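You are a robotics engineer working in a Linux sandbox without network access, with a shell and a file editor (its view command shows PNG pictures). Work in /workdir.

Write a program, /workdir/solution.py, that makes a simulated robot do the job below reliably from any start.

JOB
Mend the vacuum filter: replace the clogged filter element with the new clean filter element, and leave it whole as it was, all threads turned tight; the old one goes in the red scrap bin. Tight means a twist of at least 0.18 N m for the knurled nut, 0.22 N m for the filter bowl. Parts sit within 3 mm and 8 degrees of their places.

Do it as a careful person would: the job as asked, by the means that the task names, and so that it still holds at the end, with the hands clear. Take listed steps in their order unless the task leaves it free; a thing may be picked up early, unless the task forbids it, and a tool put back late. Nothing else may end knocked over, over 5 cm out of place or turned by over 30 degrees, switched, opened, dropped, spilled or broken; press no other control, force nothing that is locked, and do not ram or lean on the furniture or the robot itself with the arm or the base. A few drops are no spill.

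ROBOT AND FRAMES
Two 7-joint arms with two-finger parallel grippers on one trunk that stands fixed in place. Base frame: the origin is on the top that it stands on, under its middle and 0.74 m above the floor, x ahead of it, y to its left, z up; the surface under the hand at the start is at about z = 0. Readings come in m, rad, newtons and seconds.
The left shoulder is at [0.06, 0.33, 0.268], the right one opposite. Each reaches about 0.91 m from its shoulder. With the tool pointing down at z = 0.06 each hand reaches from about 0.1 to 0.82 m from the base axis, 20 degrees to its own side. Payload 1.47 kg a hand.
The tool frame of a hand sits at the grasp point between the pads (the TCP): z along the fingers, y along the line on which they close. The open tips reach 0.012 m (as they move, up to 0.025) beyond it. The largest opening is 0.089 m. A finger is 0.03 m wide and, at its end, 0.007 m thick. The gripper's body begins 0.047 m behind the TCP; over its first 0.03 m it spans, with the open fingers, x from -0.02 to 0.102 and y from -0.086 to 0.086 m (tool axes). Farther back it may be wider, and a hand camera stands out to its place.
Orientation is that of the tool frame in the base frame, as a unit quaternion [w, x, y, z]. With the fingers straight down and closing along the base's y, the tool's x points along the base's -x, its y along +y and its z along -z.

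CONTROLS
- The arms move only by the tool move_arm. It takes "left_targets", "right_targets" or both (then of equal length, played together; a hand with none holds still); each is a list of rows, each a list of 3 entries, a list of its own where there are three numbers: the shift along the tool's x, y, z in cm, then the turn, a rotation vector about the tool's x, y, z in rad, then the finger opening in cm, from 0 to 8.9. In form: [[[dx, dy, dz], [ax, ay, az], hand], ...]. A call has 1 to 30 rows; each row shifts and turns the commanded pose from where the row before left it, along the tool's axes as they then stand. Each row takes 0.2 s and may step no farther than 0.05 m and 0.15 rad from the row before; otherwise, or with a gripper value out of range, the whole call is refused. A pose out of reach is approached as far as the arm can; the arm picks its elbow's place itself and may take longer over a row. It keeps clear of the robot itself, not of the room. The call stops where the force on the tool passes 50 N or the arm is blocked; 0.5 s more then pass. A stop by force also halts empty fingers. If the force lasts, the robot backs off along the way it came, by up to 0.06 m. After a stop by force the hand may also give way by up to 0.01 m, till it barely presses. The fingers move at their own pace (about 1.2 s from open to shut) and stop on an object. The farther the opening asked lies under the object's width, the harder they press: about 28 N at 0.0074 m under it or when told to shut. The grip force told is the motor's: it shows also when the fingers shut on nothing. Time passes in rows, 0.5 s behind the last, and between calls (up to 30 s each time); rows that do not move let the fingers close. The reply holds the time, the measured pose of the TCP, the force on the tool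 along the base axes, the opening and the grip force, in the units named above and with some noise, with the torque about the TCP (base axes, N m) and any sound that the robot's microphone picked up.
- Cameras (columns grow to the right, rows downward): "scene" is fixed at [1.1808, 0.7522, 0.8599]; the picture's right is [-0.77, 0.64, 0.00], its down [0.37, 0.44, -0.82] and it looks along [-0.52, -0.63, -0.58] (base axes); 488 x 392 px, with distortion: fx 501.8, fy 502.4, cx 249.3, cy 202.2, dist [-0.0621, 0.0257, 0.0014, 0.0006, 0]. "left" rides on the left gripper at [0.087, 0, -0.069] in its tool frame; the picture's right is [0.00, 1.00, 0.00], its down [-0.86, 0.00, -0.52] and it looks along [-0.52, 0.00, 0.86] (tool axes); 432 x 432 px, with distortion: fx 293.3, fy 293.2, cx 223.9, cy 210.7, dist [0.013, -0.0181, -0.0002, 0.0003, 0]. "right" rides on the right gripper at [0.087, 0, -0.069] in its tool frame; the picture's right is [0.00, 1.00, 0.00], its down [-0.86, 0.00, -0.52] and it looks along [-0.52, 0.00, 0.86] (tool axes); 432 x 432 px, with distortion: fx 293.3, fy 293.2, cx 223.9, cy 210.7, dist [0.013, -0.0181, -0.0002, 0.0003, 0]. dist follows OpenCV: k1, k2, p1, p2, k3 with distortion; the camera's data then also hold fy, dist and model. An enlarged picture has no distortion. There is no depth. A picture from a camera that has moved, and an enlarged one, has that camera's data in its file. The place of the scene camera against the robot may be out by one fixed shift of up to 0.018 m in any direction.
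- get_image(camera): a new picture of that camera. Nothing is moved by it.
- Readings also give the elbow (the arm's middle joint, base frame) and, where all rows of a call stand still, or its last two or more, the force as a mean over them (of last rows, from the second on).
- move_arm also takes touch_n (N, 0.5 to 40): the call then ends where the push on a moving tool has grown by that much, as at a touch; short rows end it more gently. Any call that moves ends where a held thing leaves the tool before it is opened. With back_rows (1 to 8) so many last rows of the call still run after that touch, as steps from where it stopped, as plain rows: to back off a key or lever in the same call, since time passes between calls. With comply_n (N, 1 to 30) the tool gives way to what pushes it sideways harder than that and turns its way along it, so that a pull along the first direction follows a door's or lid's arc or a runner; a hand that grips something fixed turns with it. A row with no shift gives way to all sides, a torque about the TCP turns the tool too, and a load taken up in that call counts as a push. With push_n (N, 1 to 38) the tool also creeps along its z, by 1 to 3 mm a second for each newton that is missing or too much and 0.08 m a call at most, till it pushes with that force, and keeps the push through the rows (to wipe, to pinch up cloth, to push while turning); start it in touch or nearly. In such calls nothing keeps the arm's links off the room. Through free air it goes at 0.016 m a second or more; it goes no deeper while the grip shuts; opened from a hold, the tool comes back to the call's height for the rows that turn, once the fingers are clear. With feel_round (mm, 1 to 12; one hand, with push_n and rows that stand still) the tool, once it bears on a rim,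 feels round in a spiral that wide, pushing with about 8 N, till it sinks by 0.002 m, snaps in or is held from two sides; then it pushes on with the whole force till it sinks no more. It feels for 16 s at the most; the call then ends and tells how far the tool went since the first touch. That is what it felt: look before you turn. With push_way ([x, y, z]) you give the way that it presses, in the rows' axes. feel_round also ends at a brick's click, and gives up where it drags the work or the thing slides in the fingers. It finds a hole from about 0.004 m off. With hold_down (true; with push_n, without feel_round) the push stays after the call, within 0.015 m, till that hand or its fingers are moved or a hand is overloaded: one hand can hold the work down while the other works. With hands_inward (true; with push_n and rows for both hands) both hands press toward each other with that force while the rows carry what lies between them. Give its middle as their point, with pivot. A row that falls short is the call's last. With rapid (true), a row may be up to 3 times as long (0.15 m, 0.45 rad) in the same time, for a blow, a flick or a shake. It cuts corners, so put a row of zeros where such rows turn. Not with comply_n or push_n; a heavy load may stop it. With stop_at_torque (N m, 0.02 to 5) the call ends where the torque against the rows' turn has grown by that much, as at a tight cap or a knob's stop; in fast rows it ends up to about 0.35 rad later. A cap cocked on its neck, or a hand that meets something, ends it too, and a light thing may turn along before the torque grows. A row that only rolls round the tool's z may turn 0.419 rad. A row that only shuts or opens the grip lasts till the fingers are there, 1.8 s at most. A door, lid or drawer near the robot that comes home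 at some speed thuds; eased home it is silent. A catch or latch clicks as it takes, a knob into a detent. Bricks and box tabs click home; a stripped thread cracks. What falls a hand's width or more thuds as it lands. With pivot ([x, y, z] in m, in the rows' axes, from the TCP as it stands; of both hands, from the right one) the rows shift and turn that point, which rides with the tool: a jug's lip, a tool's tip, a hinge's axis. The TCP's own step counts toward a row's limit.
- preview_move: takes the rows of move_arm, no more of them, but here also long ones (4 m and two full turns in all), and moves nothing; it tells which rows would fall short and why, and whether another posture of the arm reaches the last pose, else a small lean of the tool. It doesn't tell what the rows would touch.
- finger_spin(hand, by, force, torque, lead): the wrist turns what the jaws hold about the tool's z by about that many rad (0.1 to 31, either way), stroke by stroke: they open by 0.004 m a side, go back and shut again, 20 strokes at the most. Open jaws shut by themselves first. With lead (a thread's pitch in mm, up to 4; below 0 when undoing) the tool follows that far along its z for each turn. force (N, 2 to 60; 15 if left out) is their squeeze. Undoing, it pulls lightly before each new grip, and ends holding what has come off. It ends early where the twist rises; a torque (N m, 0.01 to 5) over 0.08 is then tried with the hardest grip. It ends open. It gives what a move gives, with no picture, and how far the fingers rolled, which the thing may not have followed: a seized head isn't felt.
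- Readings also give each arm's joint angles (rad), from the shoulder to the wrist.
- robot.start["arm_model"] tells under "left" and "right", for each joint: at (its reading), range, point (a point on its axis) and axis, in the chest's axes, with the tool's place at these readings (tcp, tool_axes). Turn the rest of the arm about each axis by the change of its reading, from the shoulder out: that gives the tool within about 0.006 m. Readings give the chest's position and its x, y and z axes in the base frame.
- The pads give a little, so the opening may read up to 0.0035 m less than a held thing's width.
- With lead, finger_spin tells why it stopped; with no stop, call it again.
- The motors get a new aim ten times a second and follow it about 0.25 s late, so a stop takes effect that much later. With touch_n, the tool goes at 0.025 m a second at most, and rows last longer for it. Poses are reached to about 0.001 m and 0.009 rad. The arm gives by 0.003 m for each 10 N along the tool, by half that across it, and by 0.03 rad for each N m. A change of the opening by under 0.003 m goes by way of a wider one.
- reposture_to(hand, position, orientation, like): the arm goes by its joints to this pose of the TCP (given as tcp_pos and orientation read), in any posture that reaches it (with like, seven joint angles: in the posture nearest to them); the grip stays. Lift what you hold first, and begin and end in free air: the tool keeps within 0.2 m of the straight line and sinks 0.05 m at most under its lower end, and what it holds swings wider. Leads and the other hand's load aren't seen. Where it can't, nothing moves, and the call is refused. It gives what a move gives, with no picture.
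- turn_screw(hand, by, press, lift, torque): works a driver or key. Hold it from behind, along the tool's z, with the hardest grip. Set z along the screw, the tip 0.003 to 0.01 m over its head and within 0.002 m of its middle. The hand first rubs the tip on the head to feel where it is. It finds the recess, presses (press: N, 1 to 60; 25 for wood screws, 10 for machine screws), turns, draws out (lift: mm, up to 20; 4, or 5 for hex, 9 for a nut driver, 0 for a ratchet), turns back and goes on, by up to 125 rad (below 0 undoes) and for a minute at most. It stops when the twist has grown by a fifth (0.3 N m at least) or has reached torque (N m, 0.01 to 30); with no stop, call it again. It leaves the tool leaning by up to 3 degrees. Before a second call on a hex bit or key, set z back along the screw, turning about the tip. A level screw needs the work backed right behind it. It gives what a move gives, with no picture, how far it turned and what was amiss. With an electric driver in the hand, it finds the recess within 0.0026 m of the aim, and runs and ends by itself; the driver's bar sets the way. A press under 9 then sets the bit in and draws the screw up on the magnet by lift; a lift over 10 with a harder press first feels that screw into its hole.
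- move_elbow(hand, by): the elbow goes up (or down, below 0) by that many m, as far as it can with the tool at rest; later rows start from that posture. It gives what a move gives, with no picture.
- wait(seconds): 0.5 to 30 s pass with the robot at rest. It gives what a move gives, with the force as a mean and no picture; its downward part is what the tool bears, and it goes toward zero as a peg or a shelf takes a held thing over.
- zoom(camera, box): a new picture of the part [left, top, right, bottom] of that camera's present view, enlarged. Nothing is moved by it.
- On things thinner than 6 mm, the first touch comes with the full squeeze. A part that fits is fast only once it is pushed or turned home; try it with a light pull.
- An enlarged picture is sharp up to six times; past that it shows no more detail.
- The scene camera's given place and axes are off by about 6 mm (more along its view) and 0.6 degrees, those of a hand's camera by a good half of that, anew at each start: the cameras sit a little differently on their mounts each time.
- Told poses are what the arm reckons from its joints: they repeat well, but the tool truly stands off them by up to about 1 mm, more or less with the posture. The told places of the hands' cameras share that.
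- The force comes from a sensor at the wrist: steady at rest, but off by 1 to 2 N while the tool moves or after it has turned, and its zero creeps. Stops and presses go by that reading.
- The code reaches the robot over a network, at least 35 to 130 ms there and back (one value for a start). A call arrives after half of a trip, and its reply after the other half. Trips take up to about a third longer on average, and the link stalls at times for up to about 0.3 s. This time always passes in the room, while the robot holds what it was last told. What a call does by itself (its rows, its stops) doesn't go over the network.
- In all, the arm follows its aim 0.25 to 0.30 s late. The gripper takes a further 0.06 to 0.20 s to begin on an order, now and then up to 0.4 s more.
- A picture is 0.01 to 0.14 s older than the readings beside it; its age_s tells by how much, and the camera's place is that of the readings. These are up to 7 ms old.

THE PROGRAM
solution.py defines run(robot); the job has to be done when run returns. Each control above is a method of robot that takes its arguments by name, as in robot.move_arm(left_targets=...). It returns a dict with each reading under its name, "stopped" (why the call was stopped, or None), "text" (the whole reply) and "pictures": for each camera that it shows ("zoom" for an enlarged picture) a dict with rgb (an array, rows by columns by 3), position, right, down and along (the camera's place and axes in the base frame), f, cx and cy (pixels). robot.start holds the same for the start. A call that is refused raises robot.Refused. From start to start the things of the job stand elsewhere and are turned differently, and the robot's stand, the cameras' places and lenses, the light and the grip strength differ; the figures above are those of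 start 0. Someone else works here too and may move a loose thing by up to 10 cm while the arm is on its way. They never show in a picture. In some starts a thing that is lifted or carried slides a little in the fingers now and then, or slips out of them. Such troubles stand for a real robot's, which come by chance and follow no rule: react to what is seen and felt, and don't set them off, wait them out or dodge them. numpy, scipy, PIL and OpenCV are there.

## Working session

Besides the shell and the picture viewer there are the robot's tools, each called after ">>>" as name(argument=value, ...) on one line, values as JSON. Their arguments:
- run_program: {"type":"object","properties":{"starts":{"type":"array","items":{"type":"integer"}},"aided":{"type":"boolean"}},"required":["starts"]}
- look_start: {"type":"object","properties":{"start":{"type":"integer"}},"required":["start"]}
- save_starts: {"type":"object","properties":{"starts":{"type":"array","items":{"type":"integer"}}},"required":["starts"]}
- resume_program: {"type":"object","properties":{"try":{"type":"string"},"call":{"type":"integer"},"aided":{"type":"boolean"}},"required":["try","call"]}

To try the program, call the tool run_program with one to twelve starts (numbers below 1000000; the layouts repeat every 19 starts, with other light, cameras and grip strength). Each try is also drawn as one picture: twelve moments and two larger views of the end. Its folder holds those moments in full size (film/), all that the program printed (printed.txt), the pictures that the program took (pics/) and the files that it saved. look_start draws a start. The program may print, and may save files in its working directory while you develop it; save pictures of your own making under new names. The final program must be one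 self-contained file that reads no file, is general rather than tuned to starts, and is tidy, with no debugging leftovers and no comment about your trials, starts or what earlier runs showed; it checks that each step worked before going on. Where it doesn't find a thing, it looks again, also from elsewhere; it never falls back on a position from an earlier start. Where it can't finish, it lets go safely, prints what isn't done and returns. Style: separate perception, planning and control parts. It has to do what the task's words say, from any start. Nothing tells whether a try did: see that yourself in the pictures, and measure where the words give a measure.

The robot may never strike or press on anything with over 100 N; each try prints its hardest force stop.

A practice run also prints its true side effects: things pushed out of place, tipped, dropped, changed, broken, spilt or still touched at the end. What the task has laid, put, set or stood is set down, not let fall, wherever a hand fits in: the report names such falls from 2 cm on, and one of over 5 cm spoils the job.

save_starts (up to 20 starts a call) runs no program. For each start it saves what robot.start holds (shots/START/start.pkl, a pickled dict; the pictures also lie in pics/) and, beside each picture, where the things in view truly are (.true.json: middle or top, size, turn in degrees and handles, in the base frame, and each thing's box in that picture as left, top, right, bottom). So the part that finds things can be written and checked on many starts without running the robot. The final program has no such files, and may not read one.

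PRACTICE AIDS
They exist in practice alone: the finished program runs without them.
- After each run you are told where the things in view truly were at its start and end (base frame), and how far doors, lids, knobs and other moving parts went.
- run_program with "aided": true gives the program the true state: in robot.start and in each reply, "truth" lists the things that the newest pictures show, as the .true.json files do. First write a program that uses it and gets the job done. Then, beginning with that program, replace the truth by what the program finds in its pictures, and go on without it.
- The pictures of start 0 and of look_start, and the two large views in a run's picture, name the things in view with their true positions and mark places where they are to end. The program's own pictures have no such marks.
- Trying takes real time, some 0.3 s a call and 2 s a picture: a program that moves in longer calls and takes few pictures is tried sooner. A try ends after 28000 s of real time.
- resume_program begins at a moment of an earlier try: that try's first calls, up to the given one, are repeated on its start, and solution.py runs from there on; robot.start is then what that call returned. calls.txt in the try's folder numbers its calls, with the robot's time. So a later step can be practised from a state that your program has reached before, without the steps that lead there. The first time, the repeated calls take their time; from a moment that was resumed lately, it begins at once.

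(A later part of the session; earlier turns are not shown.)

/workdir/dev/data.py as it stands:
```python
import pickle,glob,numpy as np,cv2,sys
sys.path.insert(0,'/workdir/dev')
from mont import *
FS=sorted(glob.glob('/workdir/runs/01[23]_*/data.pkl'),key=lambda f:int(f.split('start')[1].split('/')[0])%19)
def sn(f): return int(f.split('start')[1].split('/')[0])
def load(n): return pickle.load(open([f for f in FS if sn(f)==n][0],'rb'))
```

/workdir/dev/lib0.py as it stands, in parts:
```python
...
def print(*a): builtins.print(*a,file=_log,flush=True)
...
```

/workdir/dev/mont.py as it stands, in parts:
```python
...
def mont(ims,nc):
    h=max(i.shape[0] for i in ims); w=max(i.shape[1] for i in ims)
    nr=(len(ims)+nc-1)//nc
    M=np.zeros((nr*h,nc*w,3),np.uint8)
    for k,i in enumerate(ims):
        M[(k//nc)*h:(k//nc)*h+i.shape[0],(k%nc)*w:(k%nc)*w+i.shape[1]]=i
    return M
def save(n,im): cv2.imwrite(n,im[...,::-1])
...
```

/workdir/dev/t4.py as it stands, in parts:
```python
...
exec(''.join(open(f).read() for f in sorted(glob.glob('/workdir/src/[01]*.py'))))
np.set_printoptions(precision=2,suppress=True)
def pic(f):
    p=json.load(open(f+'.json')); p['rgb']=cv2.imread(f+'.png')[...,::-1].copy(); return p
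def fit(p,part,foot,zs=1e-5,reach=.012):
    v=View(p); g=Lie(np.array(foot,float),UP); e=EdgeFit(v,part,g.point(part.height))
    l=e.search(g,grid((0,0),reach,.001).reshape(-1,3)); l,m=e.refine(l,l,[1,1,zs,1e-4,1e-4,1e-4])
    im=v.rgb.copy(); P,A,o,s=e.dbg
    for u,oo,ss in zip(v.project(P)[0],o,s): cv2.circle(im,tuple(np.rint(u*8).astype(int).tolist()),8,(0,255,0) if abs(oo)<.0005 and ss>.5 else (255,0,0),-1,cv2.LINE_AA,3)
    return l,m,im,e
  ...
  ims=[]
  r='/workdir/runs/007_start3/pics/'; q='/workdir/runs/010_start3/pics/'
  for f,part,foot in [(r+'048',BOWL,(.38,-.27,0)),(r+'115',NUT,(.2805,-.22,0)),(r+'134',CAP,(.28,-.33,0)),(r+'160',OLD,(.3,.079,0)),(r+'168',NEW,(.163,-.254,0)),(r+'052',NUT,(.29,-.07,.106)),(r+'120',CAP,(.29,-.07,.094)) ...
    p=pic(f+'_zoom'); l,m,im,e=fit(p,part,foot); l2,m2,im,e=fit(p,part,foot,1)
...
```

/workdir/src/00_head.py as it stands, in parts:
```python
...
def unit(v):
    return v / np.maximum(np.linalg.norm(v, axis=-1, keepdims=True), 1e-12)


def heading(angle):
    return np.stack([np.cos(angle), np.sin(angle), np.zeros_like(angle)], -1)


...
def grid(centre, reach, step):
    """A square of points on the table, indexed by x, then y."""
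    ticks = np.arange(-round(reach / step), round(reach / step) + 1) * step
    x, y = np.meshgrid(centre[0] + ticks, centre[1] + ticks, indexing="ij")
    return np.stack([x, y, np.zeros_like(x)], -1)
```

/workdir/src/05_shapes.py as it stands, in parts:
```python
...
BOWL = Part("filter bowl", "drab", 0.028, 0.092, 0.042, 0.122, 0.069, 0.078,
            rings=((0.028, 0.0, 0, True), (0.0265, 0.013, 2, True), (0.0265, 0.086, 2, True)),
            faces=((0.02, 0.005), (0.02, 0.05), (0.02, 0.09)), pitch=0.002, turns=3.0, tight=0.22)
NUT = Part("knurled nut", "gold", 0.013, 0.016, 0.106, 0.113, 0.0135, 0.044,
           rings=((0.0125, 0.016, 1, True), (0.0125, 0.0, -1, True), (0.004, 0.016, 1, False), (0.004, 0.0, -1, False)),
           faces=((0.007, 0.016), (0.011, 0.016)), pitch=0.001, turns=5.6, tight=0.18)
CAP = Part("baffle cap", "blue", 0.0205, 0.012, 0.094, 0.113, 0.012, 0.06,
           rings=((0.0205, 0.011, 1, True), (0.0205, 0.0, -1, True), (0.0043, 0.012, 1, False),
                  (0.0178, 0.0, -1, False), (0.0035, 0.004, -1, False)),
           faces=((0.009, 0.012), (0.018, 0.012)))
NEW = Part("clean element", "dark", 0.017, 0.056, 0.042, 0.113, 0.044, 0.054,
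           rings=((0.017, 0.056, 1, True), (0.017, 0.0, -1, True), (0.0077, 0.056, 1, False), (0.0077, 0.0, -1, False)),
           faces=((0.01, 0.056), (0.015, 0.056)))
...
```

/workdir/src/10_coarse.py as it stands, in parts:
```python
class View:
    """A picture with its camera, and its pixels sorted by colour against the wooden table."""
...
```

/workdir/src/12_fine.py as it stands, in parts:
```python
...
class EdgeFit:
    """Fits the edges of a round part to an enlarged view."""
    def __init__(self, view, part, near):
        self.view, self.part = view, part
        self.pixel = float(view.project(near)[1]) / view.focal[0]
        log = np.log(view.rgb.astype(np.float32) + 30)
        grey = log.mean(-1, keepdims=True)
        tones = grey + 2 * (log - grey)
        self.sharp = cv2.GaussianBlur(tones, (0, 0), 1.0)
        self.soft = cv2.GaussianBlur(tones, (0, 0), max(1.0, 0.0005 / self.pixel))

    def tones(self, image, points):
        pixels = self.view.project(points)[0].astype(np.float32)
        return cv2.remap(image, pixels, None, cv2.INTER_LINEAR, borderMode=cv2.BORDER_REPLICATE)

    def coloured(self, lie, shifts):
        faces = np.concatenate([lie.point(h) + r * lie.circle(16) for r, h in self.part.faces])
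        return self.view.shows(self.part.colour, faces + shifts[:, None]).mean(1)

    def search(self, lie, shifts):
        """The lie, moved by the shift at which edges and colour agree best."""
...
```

View /workdir/dev/m.png

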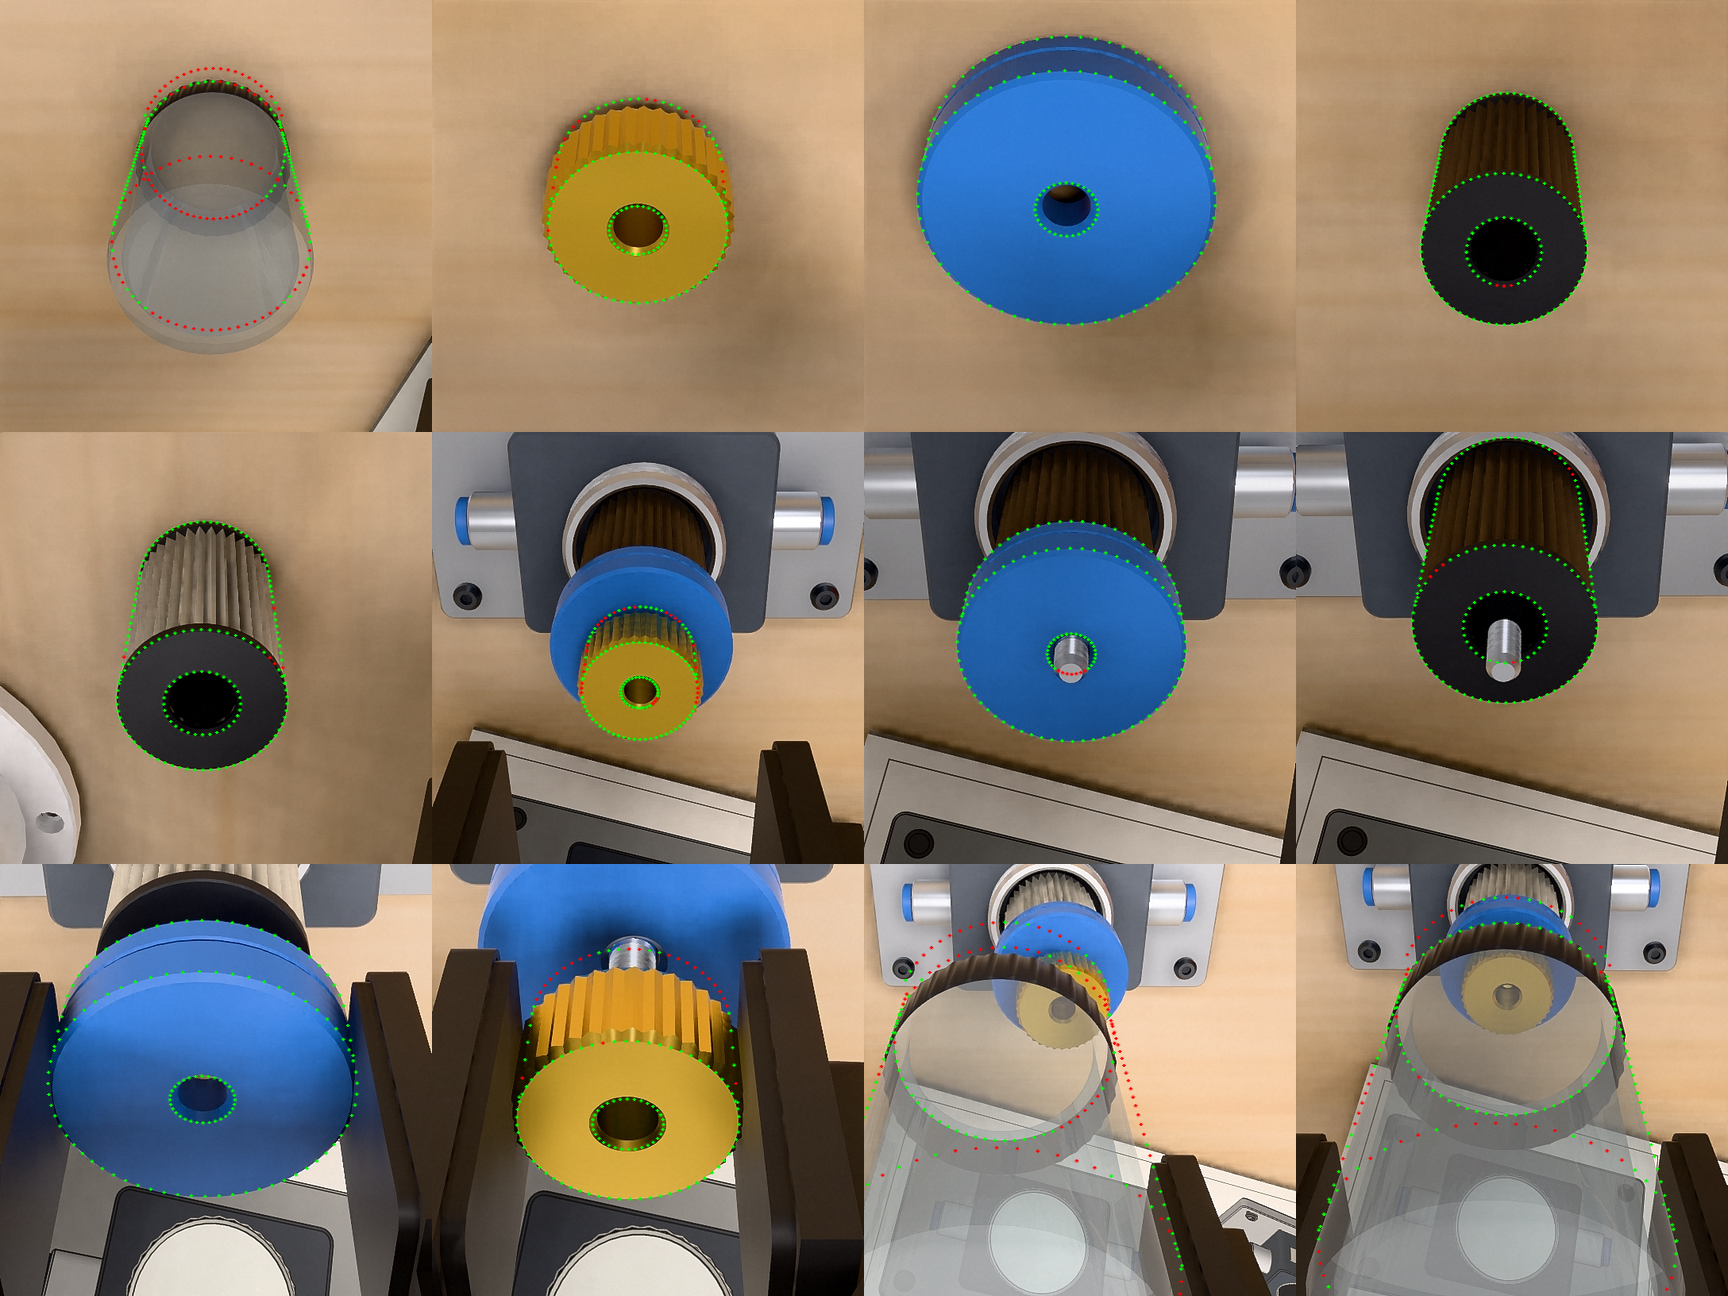

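```bash
cd /workdir; cat > dev/t5.py <<'E'
from t4 import *
r='/workdir/runs/007_start3/pics/'; q='/workdir/runs/010_start3/pics/'
def rz(f,foot,rs,zs,sel=None,n=7):
    p=pic(f+'_zoom'); v=View(p,np.array([.0029,.00185,0])); e=EdgeFit(v,NUT,np.array(foot))
    a=np.linspace(0,2*np.pi,72,endpoint=False); out=heading(a)
    if sel: out=out[out@unit(at(v.eye-foot,0))>0.3]
    S=np.zeros((len(zs),len(rs)))
    for i,z in enumerate(zs):
        P=np.array(foot)+z*UP+rs[:,None,None]*out; A=unit(np.cross(np.cross(UP,out),P-v.eye))
        s=np.linalg.norm(e.tones(e.sharp,P+A*e.pixel)-e.tones(e.sharp,P-A*e.pixel),axis=-1); S[i]=(s/(s+.15)).mean(1)
    m=(S==ndimage.maximum_filter(S,7)); k=np.argsort(-S[m])[:n]; I=np.argwhere(m)[k]
    print(f[-3:],[(round(rs[j]*1e3,1),round(zs[i]*1e3,1),round(S[i,j],2)) for i,j in I.tolist()].__repr__().replace('np.float64',''))
A=lambda a,b:np.arange(a,b,.1)/1e3
b=glob.glob('/workdir/runs/014*/pics/*zoom.png')[0][:-9]
for f,foot in ((r+'048',(.38,-.27,0)),(q+'265',(.298,-.0865,.138)),(b,(.2897,-.0698,.138))):
    rz(f,foot,A(22,30),A(-3,16)); 
rz(r+'048',(.38,-.27,0),A(18,30),A(75,96))
for f,foot in ((r+'115',(.2805,-.22,0)),(r+'052',(.29,-.07,.106)),(q+'222',(.29,-.07,.1175))):
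    rz(f,foot,A(10,14),A(12,19),n=3); rz(f,foot,A(2,5),A(12,19),n=3); rz(f,foot,np.array([.0125]),A(-2,10),1,n=2)
ims=[cv2.resize(cv2.imread(r+'153_zoom.png')[20:140,250:370,::-1],(480,480),interpolation=cv2.INTER_CUBIC),cv2.resize(cv2.imread(r+'040_zoom.png')[130:250,190:310,::-1],(480,480),interpolation=cv2.INTER_CUBIC),cv2.resize(cv2.imread(r+'048_zoom.png')[60:380,50:370,::-1],(480,480),interpolation=cv2.INTER_CUBIC)]
save('/workdir/dev/m.png',mont(ims,3))
E
cd dev; python3 t5.py
```

```text
048 [((28.0), (15.6), (0.61)), ((29.0), (13.3), (0.58)), ((28.3), (-0.7), (0.52)), ((28.1), (-2.5), (0.48)), ((29.6), (6.6), (0.46)), ((25.8), (4.8), (0.4)), ((26.7), (8.3), (0.4))]
265 [((28.1), (-0.5), (0.63)), ((28.0), (15.1), (0.55)), ((27.1), (1.1), (0.52)), ((28.8), (1.8), (0.41)), ((29.0), (2.7), (0.41)), ((24.3), (5.2), (0.4)), ((25.8), (-2.3), (0.39))]
323 [((27.9), (1.0), (0.68)), ((28.0), (15.9), (0.62)), ((28.5), (2.3), (0.46)), ((26.5), (-3.0), (0.46)), ((28.8), (4.3), (0.45)), ((28.8), (8.2), (0.41)), ((24.1), (6.7), (0.4))]
048 [((26.3), (91.2), (0.54)), ((24.1), (85.5), (0.43)), ((27.6), (89.0), (0.41)), ((28.3), (84.0), (0.32)), ((23.6), (95.0), (0.31)), ((23.9), (94.5), (0.31)), ((21.9), (88.7), (0.3))]
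115 [((12.0), (16.8), (0.73)), ((12.7), (15.6), (0.64)), ((10.0), (12.9), (0.21))]
115 [((3.5), (15.4), (0.82)), ((4.2), (16.6), (0.74)), ((2.9), (18.6), (0.42))]
115 [((12.5), (5.4), (0.77)), ((12.5), (9.5), (0.3))]
052 [((12.6), (14.9), (0.78)), ((12.0), (16.1), (0.73))]
052 [((3.5), (14.9), (0.86)), ((4.2), (16.1), (0.76)), ((2.0), (17.5), (0.61))]
052 [((12.5), (4.7), (0.86)), ((12.5), (9.9), (0.56))]
222 [((11.9), (16.5), (0.8)), ((12.6), (15.6), (0.65)), ((13.9), (14.6), (0.43))]
222 [((4.1), (16.5), (0.84)), ((3.4), (15.7), (0.82)), ((2.0), (18.6), (0.48))]
222 [((12.5), (5.5), (0.88)), ((12.5), (-0.5), (0.28))]
```

View /workdir/dev/m.png

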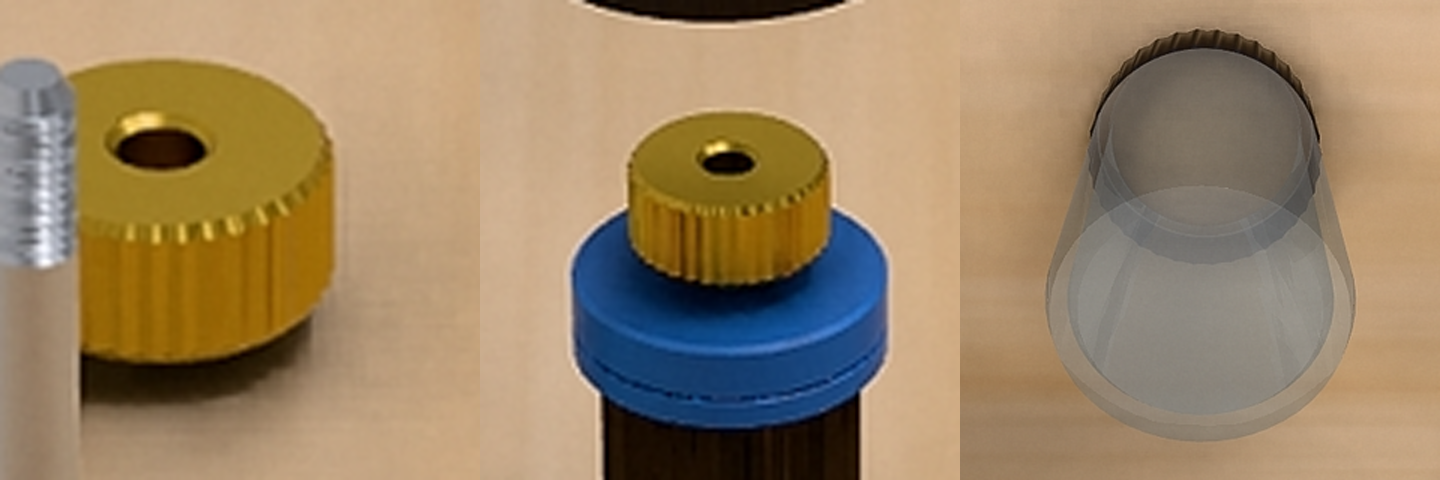

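```bash
cd /workdir; python3 - <<'E'
s=open('src/05_shapes.py').read()
s=s.replace("rings=((0.028, 0.0, 0, True), (0.0265, 0.013, 2, True), (0.0265, 0.086, 2, True)),","rings=((0.028, 0.0, 2, True), (0.028, 0.016, 2, True), (0.0263, 0.0915, 2, True), (0.0241, 0.086, 2, False)),")
s=s.replace("rings=((0.0125, 0.016, 1, True), (0.0125, 0.0, -1, True), (0.004, 0.016, 1, False), (0.004, 0.0, -1, False)),","rings=((0.012, 0.016, 1, True), (0.0126, 0.0048, -1, True), (0.0126, 0.015, 1, True), (0.0042, 0.016, 1, False), (0.0035, 0.015, 1, False), (0.004, 0.0, -1, False)),")
open('src/05_shapes.py','w').write(s)
E
cat > dev/t6.py <<'E'
from t4 import *
rng=np.random.default_rng(0)
for f in FS:
    d=pickle.load(open(f,'rb')); D=d['D']
    T={t['name']:t for x in D for t in x['truth'] if 'centre' in t}
    F=np.array(T['filter bowl']['centre']); o=f'{sn(f)}'
    for part in (NUT,CAP,BOWL):
        A=[];b=[];ms=[];zs=[]
        for x in D:
            if x['tag']!='filter': continue
            l,m,im,e=fit(x['pic'],part,at(F+rng.normal(size=3)*.003,part.seat),.01,.018); ms.append(m)
            A.append(np.c_[np.eye(3)[:,:2],-x['R']]); b.append(l.foot-part.seat*UP)
        A=np.vstack(A); b=np.concatenate(b); s=np.linalg.lstsq(A,b,rcond=None)[0]
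        o+=f' | F{(s[:2]-F[:2])*1e3} d{s[2:]*1e3} r{abs(A@s-b).max()*1e3:.1f} m{min(ms):.2f}'
    x=D[-1]; E=at(T['clean filter element']['centre'],0); l,m,im,e=fit(x['pic'],NEW,E,.003)
    print(o,f'E {m:.2f}')
E
cd dev; sed -i 's/precision=2/precision=1/' t4.py; time python3 t6.py
```

```text
19 | F[-0.2  1.2] d[ 3.3  0.2 -7.4] r0.1 m0.77 | F[-6.8 -1.3] d[-11.    0.7  -3.4] r8.3 m0.28 | F[-0.1  4.6] d[-3.3  0.3  1. ] r0.8 m0.33 E 0.94
20 | F[-0.2 -0. ] d[ 0.4 -4.3 -0.8] r0.3 m0.78 | F[-7.2  3.7] d[-6.5 -3.8 -1.7] r7.7 m0.31 | F[-0.3  0. ] d[ 1.1 -4.3 -2.3] r0.3 m0.52 E 0.97
21 | F[ 0.5 -0.5] d[-0.1  2.9 -2. ] r0.4 m0.73 | F[ 0.7 -0.5] d[ 0.4  2.9 -2.7] r0.2 m0.35 | F[ 0.7 -0.5] d[ 0.1  2.9 -3. ] r0.2 m0.50 E 0.92
22 | F[-0.9 -0.3] d[ 6.4 -1.3 -4.9] r0.1 m0.74 | F[-0.4  1.3] d[-18.8  -2.4  -1.7] r3.0 m0.21 | F[ 0.1 -1.9] d[ 5.3 -0.7 -2.1] r4.2 m0.34 E 0.54
4 | F[ 0.8 -0.4] d[ 3.1 -2.7 -6.6] r0.2 m0.74 | F[4.3 2.1] d[-19.1  -1.2  -1.8] r1.8 m0.24 | F[ 2.8 -2.4] d[ 1.3 -1.8 -0.3] r2.6 m0.34 E 0.55
24 | F[ 0.9 -0.3] d[ 3.2 -2.2 -3.8] r0.3 m0.69 | F[ 2.8 -7. ] d[-2.7 -1.4 -2.4] r6.6 m0.30 | F[ 1.8 -1.6] d[ 2.6 -1.7 -3.7] r3.0 m0.35 E 0.75
25 | F[-0.5 -0.7] d[ 0.4 -2.1 -3.7] r0.5 m0.75 | F[-0.6 10.1] d[-14.1  -1.6  -2.2] r4.2 m0.23 | F[-1.7 -0.7] d[-0.  -1.6 -3.1] r1.5 m0.34 E 0.95
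26 | F[-0.6 -0.2] d[-2.2 -0.5  0.2] r0.2 m0.73 | F[-0.6 -0.2] d[-1.2 -0.5 -0.9] r0.1 m0.33 | F[-0.6 -0.3] d[-1.4 -0.6 -1.3] r0.1 m0.45 E 0.91
27 | F[ 0.3 -0. ] d[-0.6 -3.5  5. ] r0.2 m0.73 | F[ 7.2 -0.1] d[-10.   -3.2   2. ] r3.5 m0.27 | F[ 0.3 -0.1] d[ 0.2 -3.6  3.6] r0.3 m0.48 E 0.69
28 | F[-0.4 -0.5] d[ 5.5  2.4 -4.9] r0.1 m0.77 | F[4.9 5.4] d[-1.5  1.  -5. ] r7.7 m0.20 | F[0.5 0.3] d[ 3.7  3.  -3.9] r2.7 m0.41 E 0.96
9 | F[ 0.9 -1.2] d[ 1.5  2.  -4. ] r0.2 m0.79 | F[4.9 4.3] d[-4.3  1.4 -3.1] r6.5 m0.26 | F[ 1.8 -0.2] d[-0.   2.7 -3.1] r2.9 m0.36 E 0.95
29 | F[-0.8 -0.2] d[-6.   3.6 -0.2] r0.1 m0.75 | F[-0.7 -0.2] d[-5.4  3.7 -0.9] r0.1 m0.37 | F[-0.8 -0.2] d[-5.7  3.7 -1.3] r0.1 m0.50 E 0.95
30 | F[-1.6 -0.2] d[-5.2  0.2  3.7] r0.3 m0.78 | F[-1.6 -0.2] d[-4.4  0.3  2.8] r0.3 m0.36 | F[-1.6 -0.3] d[-4.7  0.3  2.5] r0.3 m0.48 E 0.94
12 | F[ 0.4 -0.9] d[ 3.3  1.1 -2.2] r0.2 m0.55 | F[-4.6 -6.3] d[-12.2   1.7  -0.7] r8.9 m0.28 | F[ 1.1 -1.8] d[ 3.   1.4 -2.6] r2.2 m0.41 E 0.92
32 | F[-0.8 -0.3] d[1.2 0.9 0.4] r0.1 m0.77 | F[-7.5  3.8] d[-5.8  0.8 -0.7] r8.0 m0.30 | F[-0.8 -0.3] d[ 1.8  0.9 -1. ] r0.2 m0.54 E 0.94
14 | F[0.  0.3] d[-4.  -0.5  5. ] r0.2 m0.78 | F[-0.1 -0.9] d[-4.5 -0.8  2.9] r2.6 m0.27 | F[-2.   0.4] d[-1.1 -0.3  1.7] r2.1 m0.33 E 0.96
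15 | F[-0.1 -0.3] d[-0.7 -1.9  1. ] r0.1 m0.74 | F[3.8 6.6] d[-7.7 -1.7 -0.1] r7.8 m0.29 | F[-0.  -0.2] d[-0.1 -1.9 -0.2] r0.1 m0.47 E 0.61
16 | F[0.4 0.8] d[-2.7 -6.2 -4.5] r0.1 m0.77 | F[0.5 0.7] d[-1.9 -6.2 -5.4] r0.3 m0.35 | F[0.5 0.7] d[-2.1 -6.1 -3.2] r5.1 m0.33 E 0.94
35 | F[0.7 0. ] d[-0.7 -1.1 -4.1] r0.4 m0.76 | F[-5.8  3.8] d[-7.5 -1.1 -4.5] r7.5 m0.33 | F[2.9 2.3] d[-3.2 -0.2 -4.8] r3.1 m0.35 E 0.98
17 | F[ 0.2 -0.2] d[ 0.2 -2.2  2.3] r0.3 m0.77 | F[4.8 2.3] d[-4.2 -3.3  0.1] r5.2 m0.30 | F[ 0.3 -0.1] d[ 0.5 -2.4  1.2] r0.4 m0.53 E 0.91
37 | F[ 0.8 -0.2] d[-2.5  1.6 -1.1] r0.4 m0.77 | F[ 0.8 -0.4] d[-1.8  1.7 -1.9] r0.3 m0.34 | F[ 0.7 -0.4] d[-2.1  1.7 -2.2] r0.2 m0.51 E 0.95
real	0m28.653s
user	0m23.925s
sys	0m4.107s
```

```bash
cd /workdir; cd dev; python3 t4.py; cd ..; python3 - <<'E'
s=open('src/12_fine.py').read()
s=s.replace("""        log = np.log(view.rgb.astype(np.float32) + 30)
        grey = log.mean(-1, keepdims=True)
        tones = grey + 2 * (log - grey)
""","""        rgb = view.rgb.astype(np.float32) / 130
        grey = rgb.mean(-1, keepdims=True)
        tones = grey + 2 * (rgb - grey)
""")
open('src/12_fine.py','w').write(s)
s=open('dev/t4.py').read()
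s=s.replace("l=e.search(g,grid((0,0),reach,.001).reshape(-1,3));","S=grid((0,0),reach,.001).reshape(-1,3); S=np.concatenate([S+k*unit(g.foot-v.eye) for k in ((-.007,0,.007) if zs>1e-4 else (0,))]); l=e.search(g,S);")
open('dev/t4.py','w').write(s)
E
cd dev; python3 t4.py; time python3 t6.py | cut -c1-170
```

```text
filter bowl [-3.1 -1.6 -0. ] 0.75 [-2.9 -1.6 -0.4] 0.74 [-0.  1.  0.]
knurled nut [-2.5 -1.7  0. ] 0.95 [-2.9 -1.7  0.6] 0.96 [ 0.  1. -0.]
baffle cap [-2.6 -2.1 -0. ] 0.98 [-2.3 -2.1 -0.7] 0.98 [ 0.  1. -0.]
clogged element [-3.8 -1.3  0. ] 0.96 [-4.3 -1.3  1.2] 0.97 [-0.  1. -0.]
clean element [-3.4  2.7  0. ] 0.93 [-3.4  2.9  0.3] 0.92 [ 1. -0. -0.]
knurled nut [-2.9 -2.  -0. ] 0.94 [-2.7 -2.  -0.3] 0.94 [-0.  1.  0.]
baffle cap [-2.8 -1.9 -0. ] 0.95 [-2.4 -1.9 -0.8] 0.93 [ 0.  1. -0.]
clogged element [-3.  -1.9  0. ] 0.93 [-3.2 -1.9  0.4] 0.93 [ 0.  1. -0.]
baffle cap [-3.  -1.6 -0. ] 0.92 [-2.7 -1.6 -0.4] 0.95 [ 0.  1. -0.]
knurled nut [-1.8 -2.   0. ] 0.96 [-2.6 -2.   0.8] 0.97 [ 0.  1. -0.]
filter bowl [-3.2 -1.9 -0. ] 0.49 [-2.9 -1.9 -0.7] 0.48 [-0.  1. -0.]
filter bowl [-2.8 -1.9 -0. ] 0.56 [-2.6 -1.9 -0.5] 0.58 [-0.  1. -0.]
filter bowl [-3.1 -1.6 -0. ] 0.77 [-2.9 -1.6 -0.4] 0.76 [-0.  1.  0.]
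knurled nut [-2.5 -1.7  0. ] 0.94 [-2.9 -1.7  0.5] 0.94 [ 0.  1. -0.]
baffle cap [-2.6 -2.1 -0. ] 0.98 [-2.4 -2.1 -0.5] 0.98 [ 0.  1. -0.]
clogged element [-3.9 -1.3  0. ] 0.94 [-4.3 -1.3  1.2] 0.94 [-0.  1. -0.]
clean element [-3.4  2.7  0. ] 0.9 [-3.4  2.9  0.3] 0.89 [ 1. -0. -0.]
knurled nut [-2.9 -2.   0. ] 0.91 [-2.9 -2.   0. ] 0.91 [-0.  1.  0.]
baffle cap [-2.8 -1.9 -0. ] 0.95 [-2.5 -1.9 -0.7] 0.94 [ 0.  1. -0.]
clogged element [-3.  -1.9  0. ] 0.85 [-3.2 -1.9  0.4] 0.87 [ 0.  1. -0.]
baffle cap [-3.  -1.6 -0. ] 0.9 [-2.7 -1.7 -0.4] 0.91 [ 0.  1. -0.]
knurled nut [-1.8 -2.   0. ] 0.94 [-2.5 -2.   0.7] 0.95 [ 0.  1. -0.]
filter bowl [-3.2 -1.9 -0. ] 0.51 [-2.8 -1.9 -0.7] 0.51 [-0.  1. -0.]
filter bowl [-2.8 -1.9 -0. ] 0.57 [-2.6 -1.9 -0.6] 0.6 [-0.  1. -0.]
19 | F[-0.2  1.2] d[ 3.5  0.2 -7.6] r0.2 m0.82 | F[-7.2  5.3] d[-4.   0.1 -7.9] r8.1 m0.31 | F[-0.3  1. ] d[ 3.9  0.1 -8.8] r0.2 m0.54 E 0.94
20 | F[-0.2  0. ] d[ 0.4 -4.3 -0.9] r0.3 m0.84 | F[-0.3  0.1] d[ 1.3 -4.3 -1.8] r0.3 m0.37 | F[-0.3  0.1] d[ 1.2 -4.3 -2.4] r0.3 m0.56 E 0.95
21 | F[ 0.5 -0.5] d[-0.1  2.9 -2.1] r0.4 m0.78 | F[ 0.7 -0.5] d[ 0.4  2.9 -2.7] r0.2 m0.36 | F[ 0.7 -0.5] d[ 0.2  2.9 -3. ] r0.2 m0.53 E 0.91
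22 | F[-0.9 -0.3] d[ 6.5 -1.3 -5.1] r0.1 m0.80 | F[ 2.9 -6.3] d[ 0.5  0.5 -6.9] r7.1 m0.29 | F[-0.9 -0.3] d[ 7.1 -1.2 -6.3] r0.1 m0.55 E 0.55
4 | F[ 0.9 -0.4] d[ 3.2 -2.7 -6.7] r0.2 m0.83 | F[ 0.9 -0.5] d[ 3.9 -2.7 -7.5] r0.3 m0.38 | F[ 0.9 -0.5] d[ 3.7 -2.7 -8. ] r0.3 m0.56 E 0.59
24 | F[ 0.9 -0.3] d[ 3.2 -2.2 -3.8] r0.3 m0.70 | F[ 1.1 -0.3] d[ 4.2 -2.2 -4.8] r0.3 m0.36 | F[ 1.1 -0.4] d[ 4.  -2.2 -5.3] r0.2 m0.53 E 0.75
25 | F[-0.4 -0.7] d[ 0.4 -2.1 -3.8] r0.5 m0.81 | F[-0.4 -0.9] d[ 1.3 -2.1 -4.7] r0.7 m0.34 | F[-0.5 -0.9] d[ 1.1 -2.1 -5.2] r0.7 m0.54 E 0.93
26 | F[-0.7 -0.2] d[-2.2 -0.5  0.1] r0.2 m0.81 | F[-0.6 -0.2] d[-1.2 -0.5 -0.8] r0.1 m0.35 | F[-0.6 -0.3] d[-1.4 -0.5 -1.3] r0.1 m0.48 E 0.87
27 | F[ 0.3 -0. ] d[-0.6 -3.5  5. ] r0.1 m0.82 | F[ 0.4 -0.1] d[ 0.2 -3.6  4.3] r0.3 m0.36 | F[ 0.4 -0.1] d[ 0.2 -3.6  3.7] r0.1 m0.49 E 0.68
28 | F[-0.4 -0.5] d[ 5.5  2.4 -5. ] r0.1 m0.84 | F[-0.3 -0.6] d[ 6.3  2.5 -5.9] r0.1 m0.35 | F[-0.3 -0.6] d[ 6.1  2.5 -6.3] r0.1 m0.56 E 0.97
9 | F[ 0.9 -1.2] d[ 1.5  2.  -4. ] r0.2 m0.82 | F[ 0.9 -1.2] d[ 2.5  2.1 -5. ] r0.2 m0.38 | F[ 0.9 -1.2] d[ 2.3  2.1 -5.5] r0.2 m0.52 E 0.95
29 | F[-0.8 -0.2] d[-5.9  3.6 -0.3] r0.1 m0.81 | F[-0.8 -0.2] d[-5.4  3.7 -0.9] r0.1 m0.37 | F[-0.8 -0.2] d[-5.6  3.7 -1.3] r0.1 m0.52 E 0.95
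30 | F[-1.6 -0.1] d[-5.2  0.2  3.7] r0.3 m0.82 | F[-1.6 -0.2] d[-4.5  0.3  2.9] r0.3 m0.38 | F[-1.6 -0.2] d[-4.7  0.3  2.5] r0.3 m0.49 E 0.93
12 | F[ 0.4 -0.9] d[ 3.3  1.1 -2.3] r0.2 m0.57 | F[ 3.7 -6.7] d[-2.3  2.4 -4.9] r6.8 m0.27 | F[ 0.5 -0.9] d[ 4.   1.  -3.7] r0.2 m0.53 E 0.91
32 | F[-0.8 -0.3] d[1.2 0.9 0.3] r0.2 m0.82 | F[-0.8 -0.3] d[ 2.1  0.9 -0.6] r0.1 m0.35 | F[-0.8 -0.3] d[ 1.9  0.9 -1. ] r0.1 m0.56 E 0.94
14 | F[0.  0.4] d[-4.1 -0.5  5.1] r0.3 m0.83 | F[-0.   0.3] d[-3.3 -0.5  4.3] r0.2 m0.33 | F[-0.   0.3] d[-3.5 -0.5  3.8] r0.2 m0.51 E 0.96
15 | F[-0.1 -0.3] d[-0.7 -1.9  1. ] r0.2 m0.78 | F[ 0.  -0.2] d[ 0.1 -1.9  0.3] r0.1 m0.37 | F[-0.  -0.2] d[-0.1 -1.9 -0.2] r0.1 m0.49 E 0.65
16 | F[0.4 0.8] d[-2.7 -6.2 -4.5] r0.1 m0.78 | F[0.5 0.7] d[-1.9 -6.2 -5.4] r0.3 m0.34 | F[ 2.  -0.8] d[-0.  -5.6 -5.4] r2.0 m0.30 E 0.90
35 | F[0.6 0. ] d[-0.7 -1.1 -4.1] r0.3 m0.77 | F[ 0.6 -0.1] d[ 0.1 -1.1 -5. ] r0.2 m0.35 | F[ 0.6 -0.1] d[-0.1 -1.1 -5.5] r0.3 m0.55 E 0.97
17 | F[ 0.3 -0.2] d[ 0.2 -2.2  2.3] r0.3 m0.84 | F[ 0.3 -0.1] d[ 0.8 -2.3  1.6] r0.4 m0.40 | F[ 0.3 -0.1] d[ 0.5 -2.3  1.2] r0.4 m0.56 E 0.88
37 | F[ 0.8 -0.2] d[-2.5  1.6 -1.1] r0.4 m0.81 | F[ 0.8 -0.4] d[-1.8  1.7 -1.9] r0.3 m0.35 | F[ 0.8 -0.4] d[-2.1  1.7 -2.2] r0.2 m0.52 E 0.92
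real	0m50.896s
user	0m43.812s
sys	0m8.588s
```

```bash
cd /workdir/dev; cat > t7.py <<'E'
from t4 import *
ims=[]
for n in (22,4,24,27,15):
    d=load(n); D=d['D']; T={t['name']:t for x in D for t in x['truth'] if 'centre' in t}
    x=D[-1]; E=at(T['clean filter element']['centre'],0); l,m,im,e=fit(x['pic'],NEW,E,.003); ims.append(im[50:380,60:370]); print(n,m,(l.foot-E)*1e3,e.coloured(l,np.zeros((1,3))),x['pic']['rgb'][295,216],x['pic']['rgb'][380,216])
save('/workdir/dev/m.png',mont(ims,5))
E
python3 t7.py
```

```text
22 0.5493203271180391 [-6.9  1.3 -3.6] [0.2] [100  97 106] [246 207 179]
4 0.5916226459667087 [-3.2 -1.5 -6.1] [0.2] [ 98 106 118] [252 234 208]
24 0.7505015935748816 [-3.  -0.8 -3.3] [0.6] [73 75 85] [196 173 151]
27 0.6796135660260916 [ 0.2 -3.9  4.9] [0.4] [82 82 85] [217 186 153]
15 0.6454409817233682 [ 0.3 -2.   1.9] [0.3] [73 77 87] [185 166 142]
```

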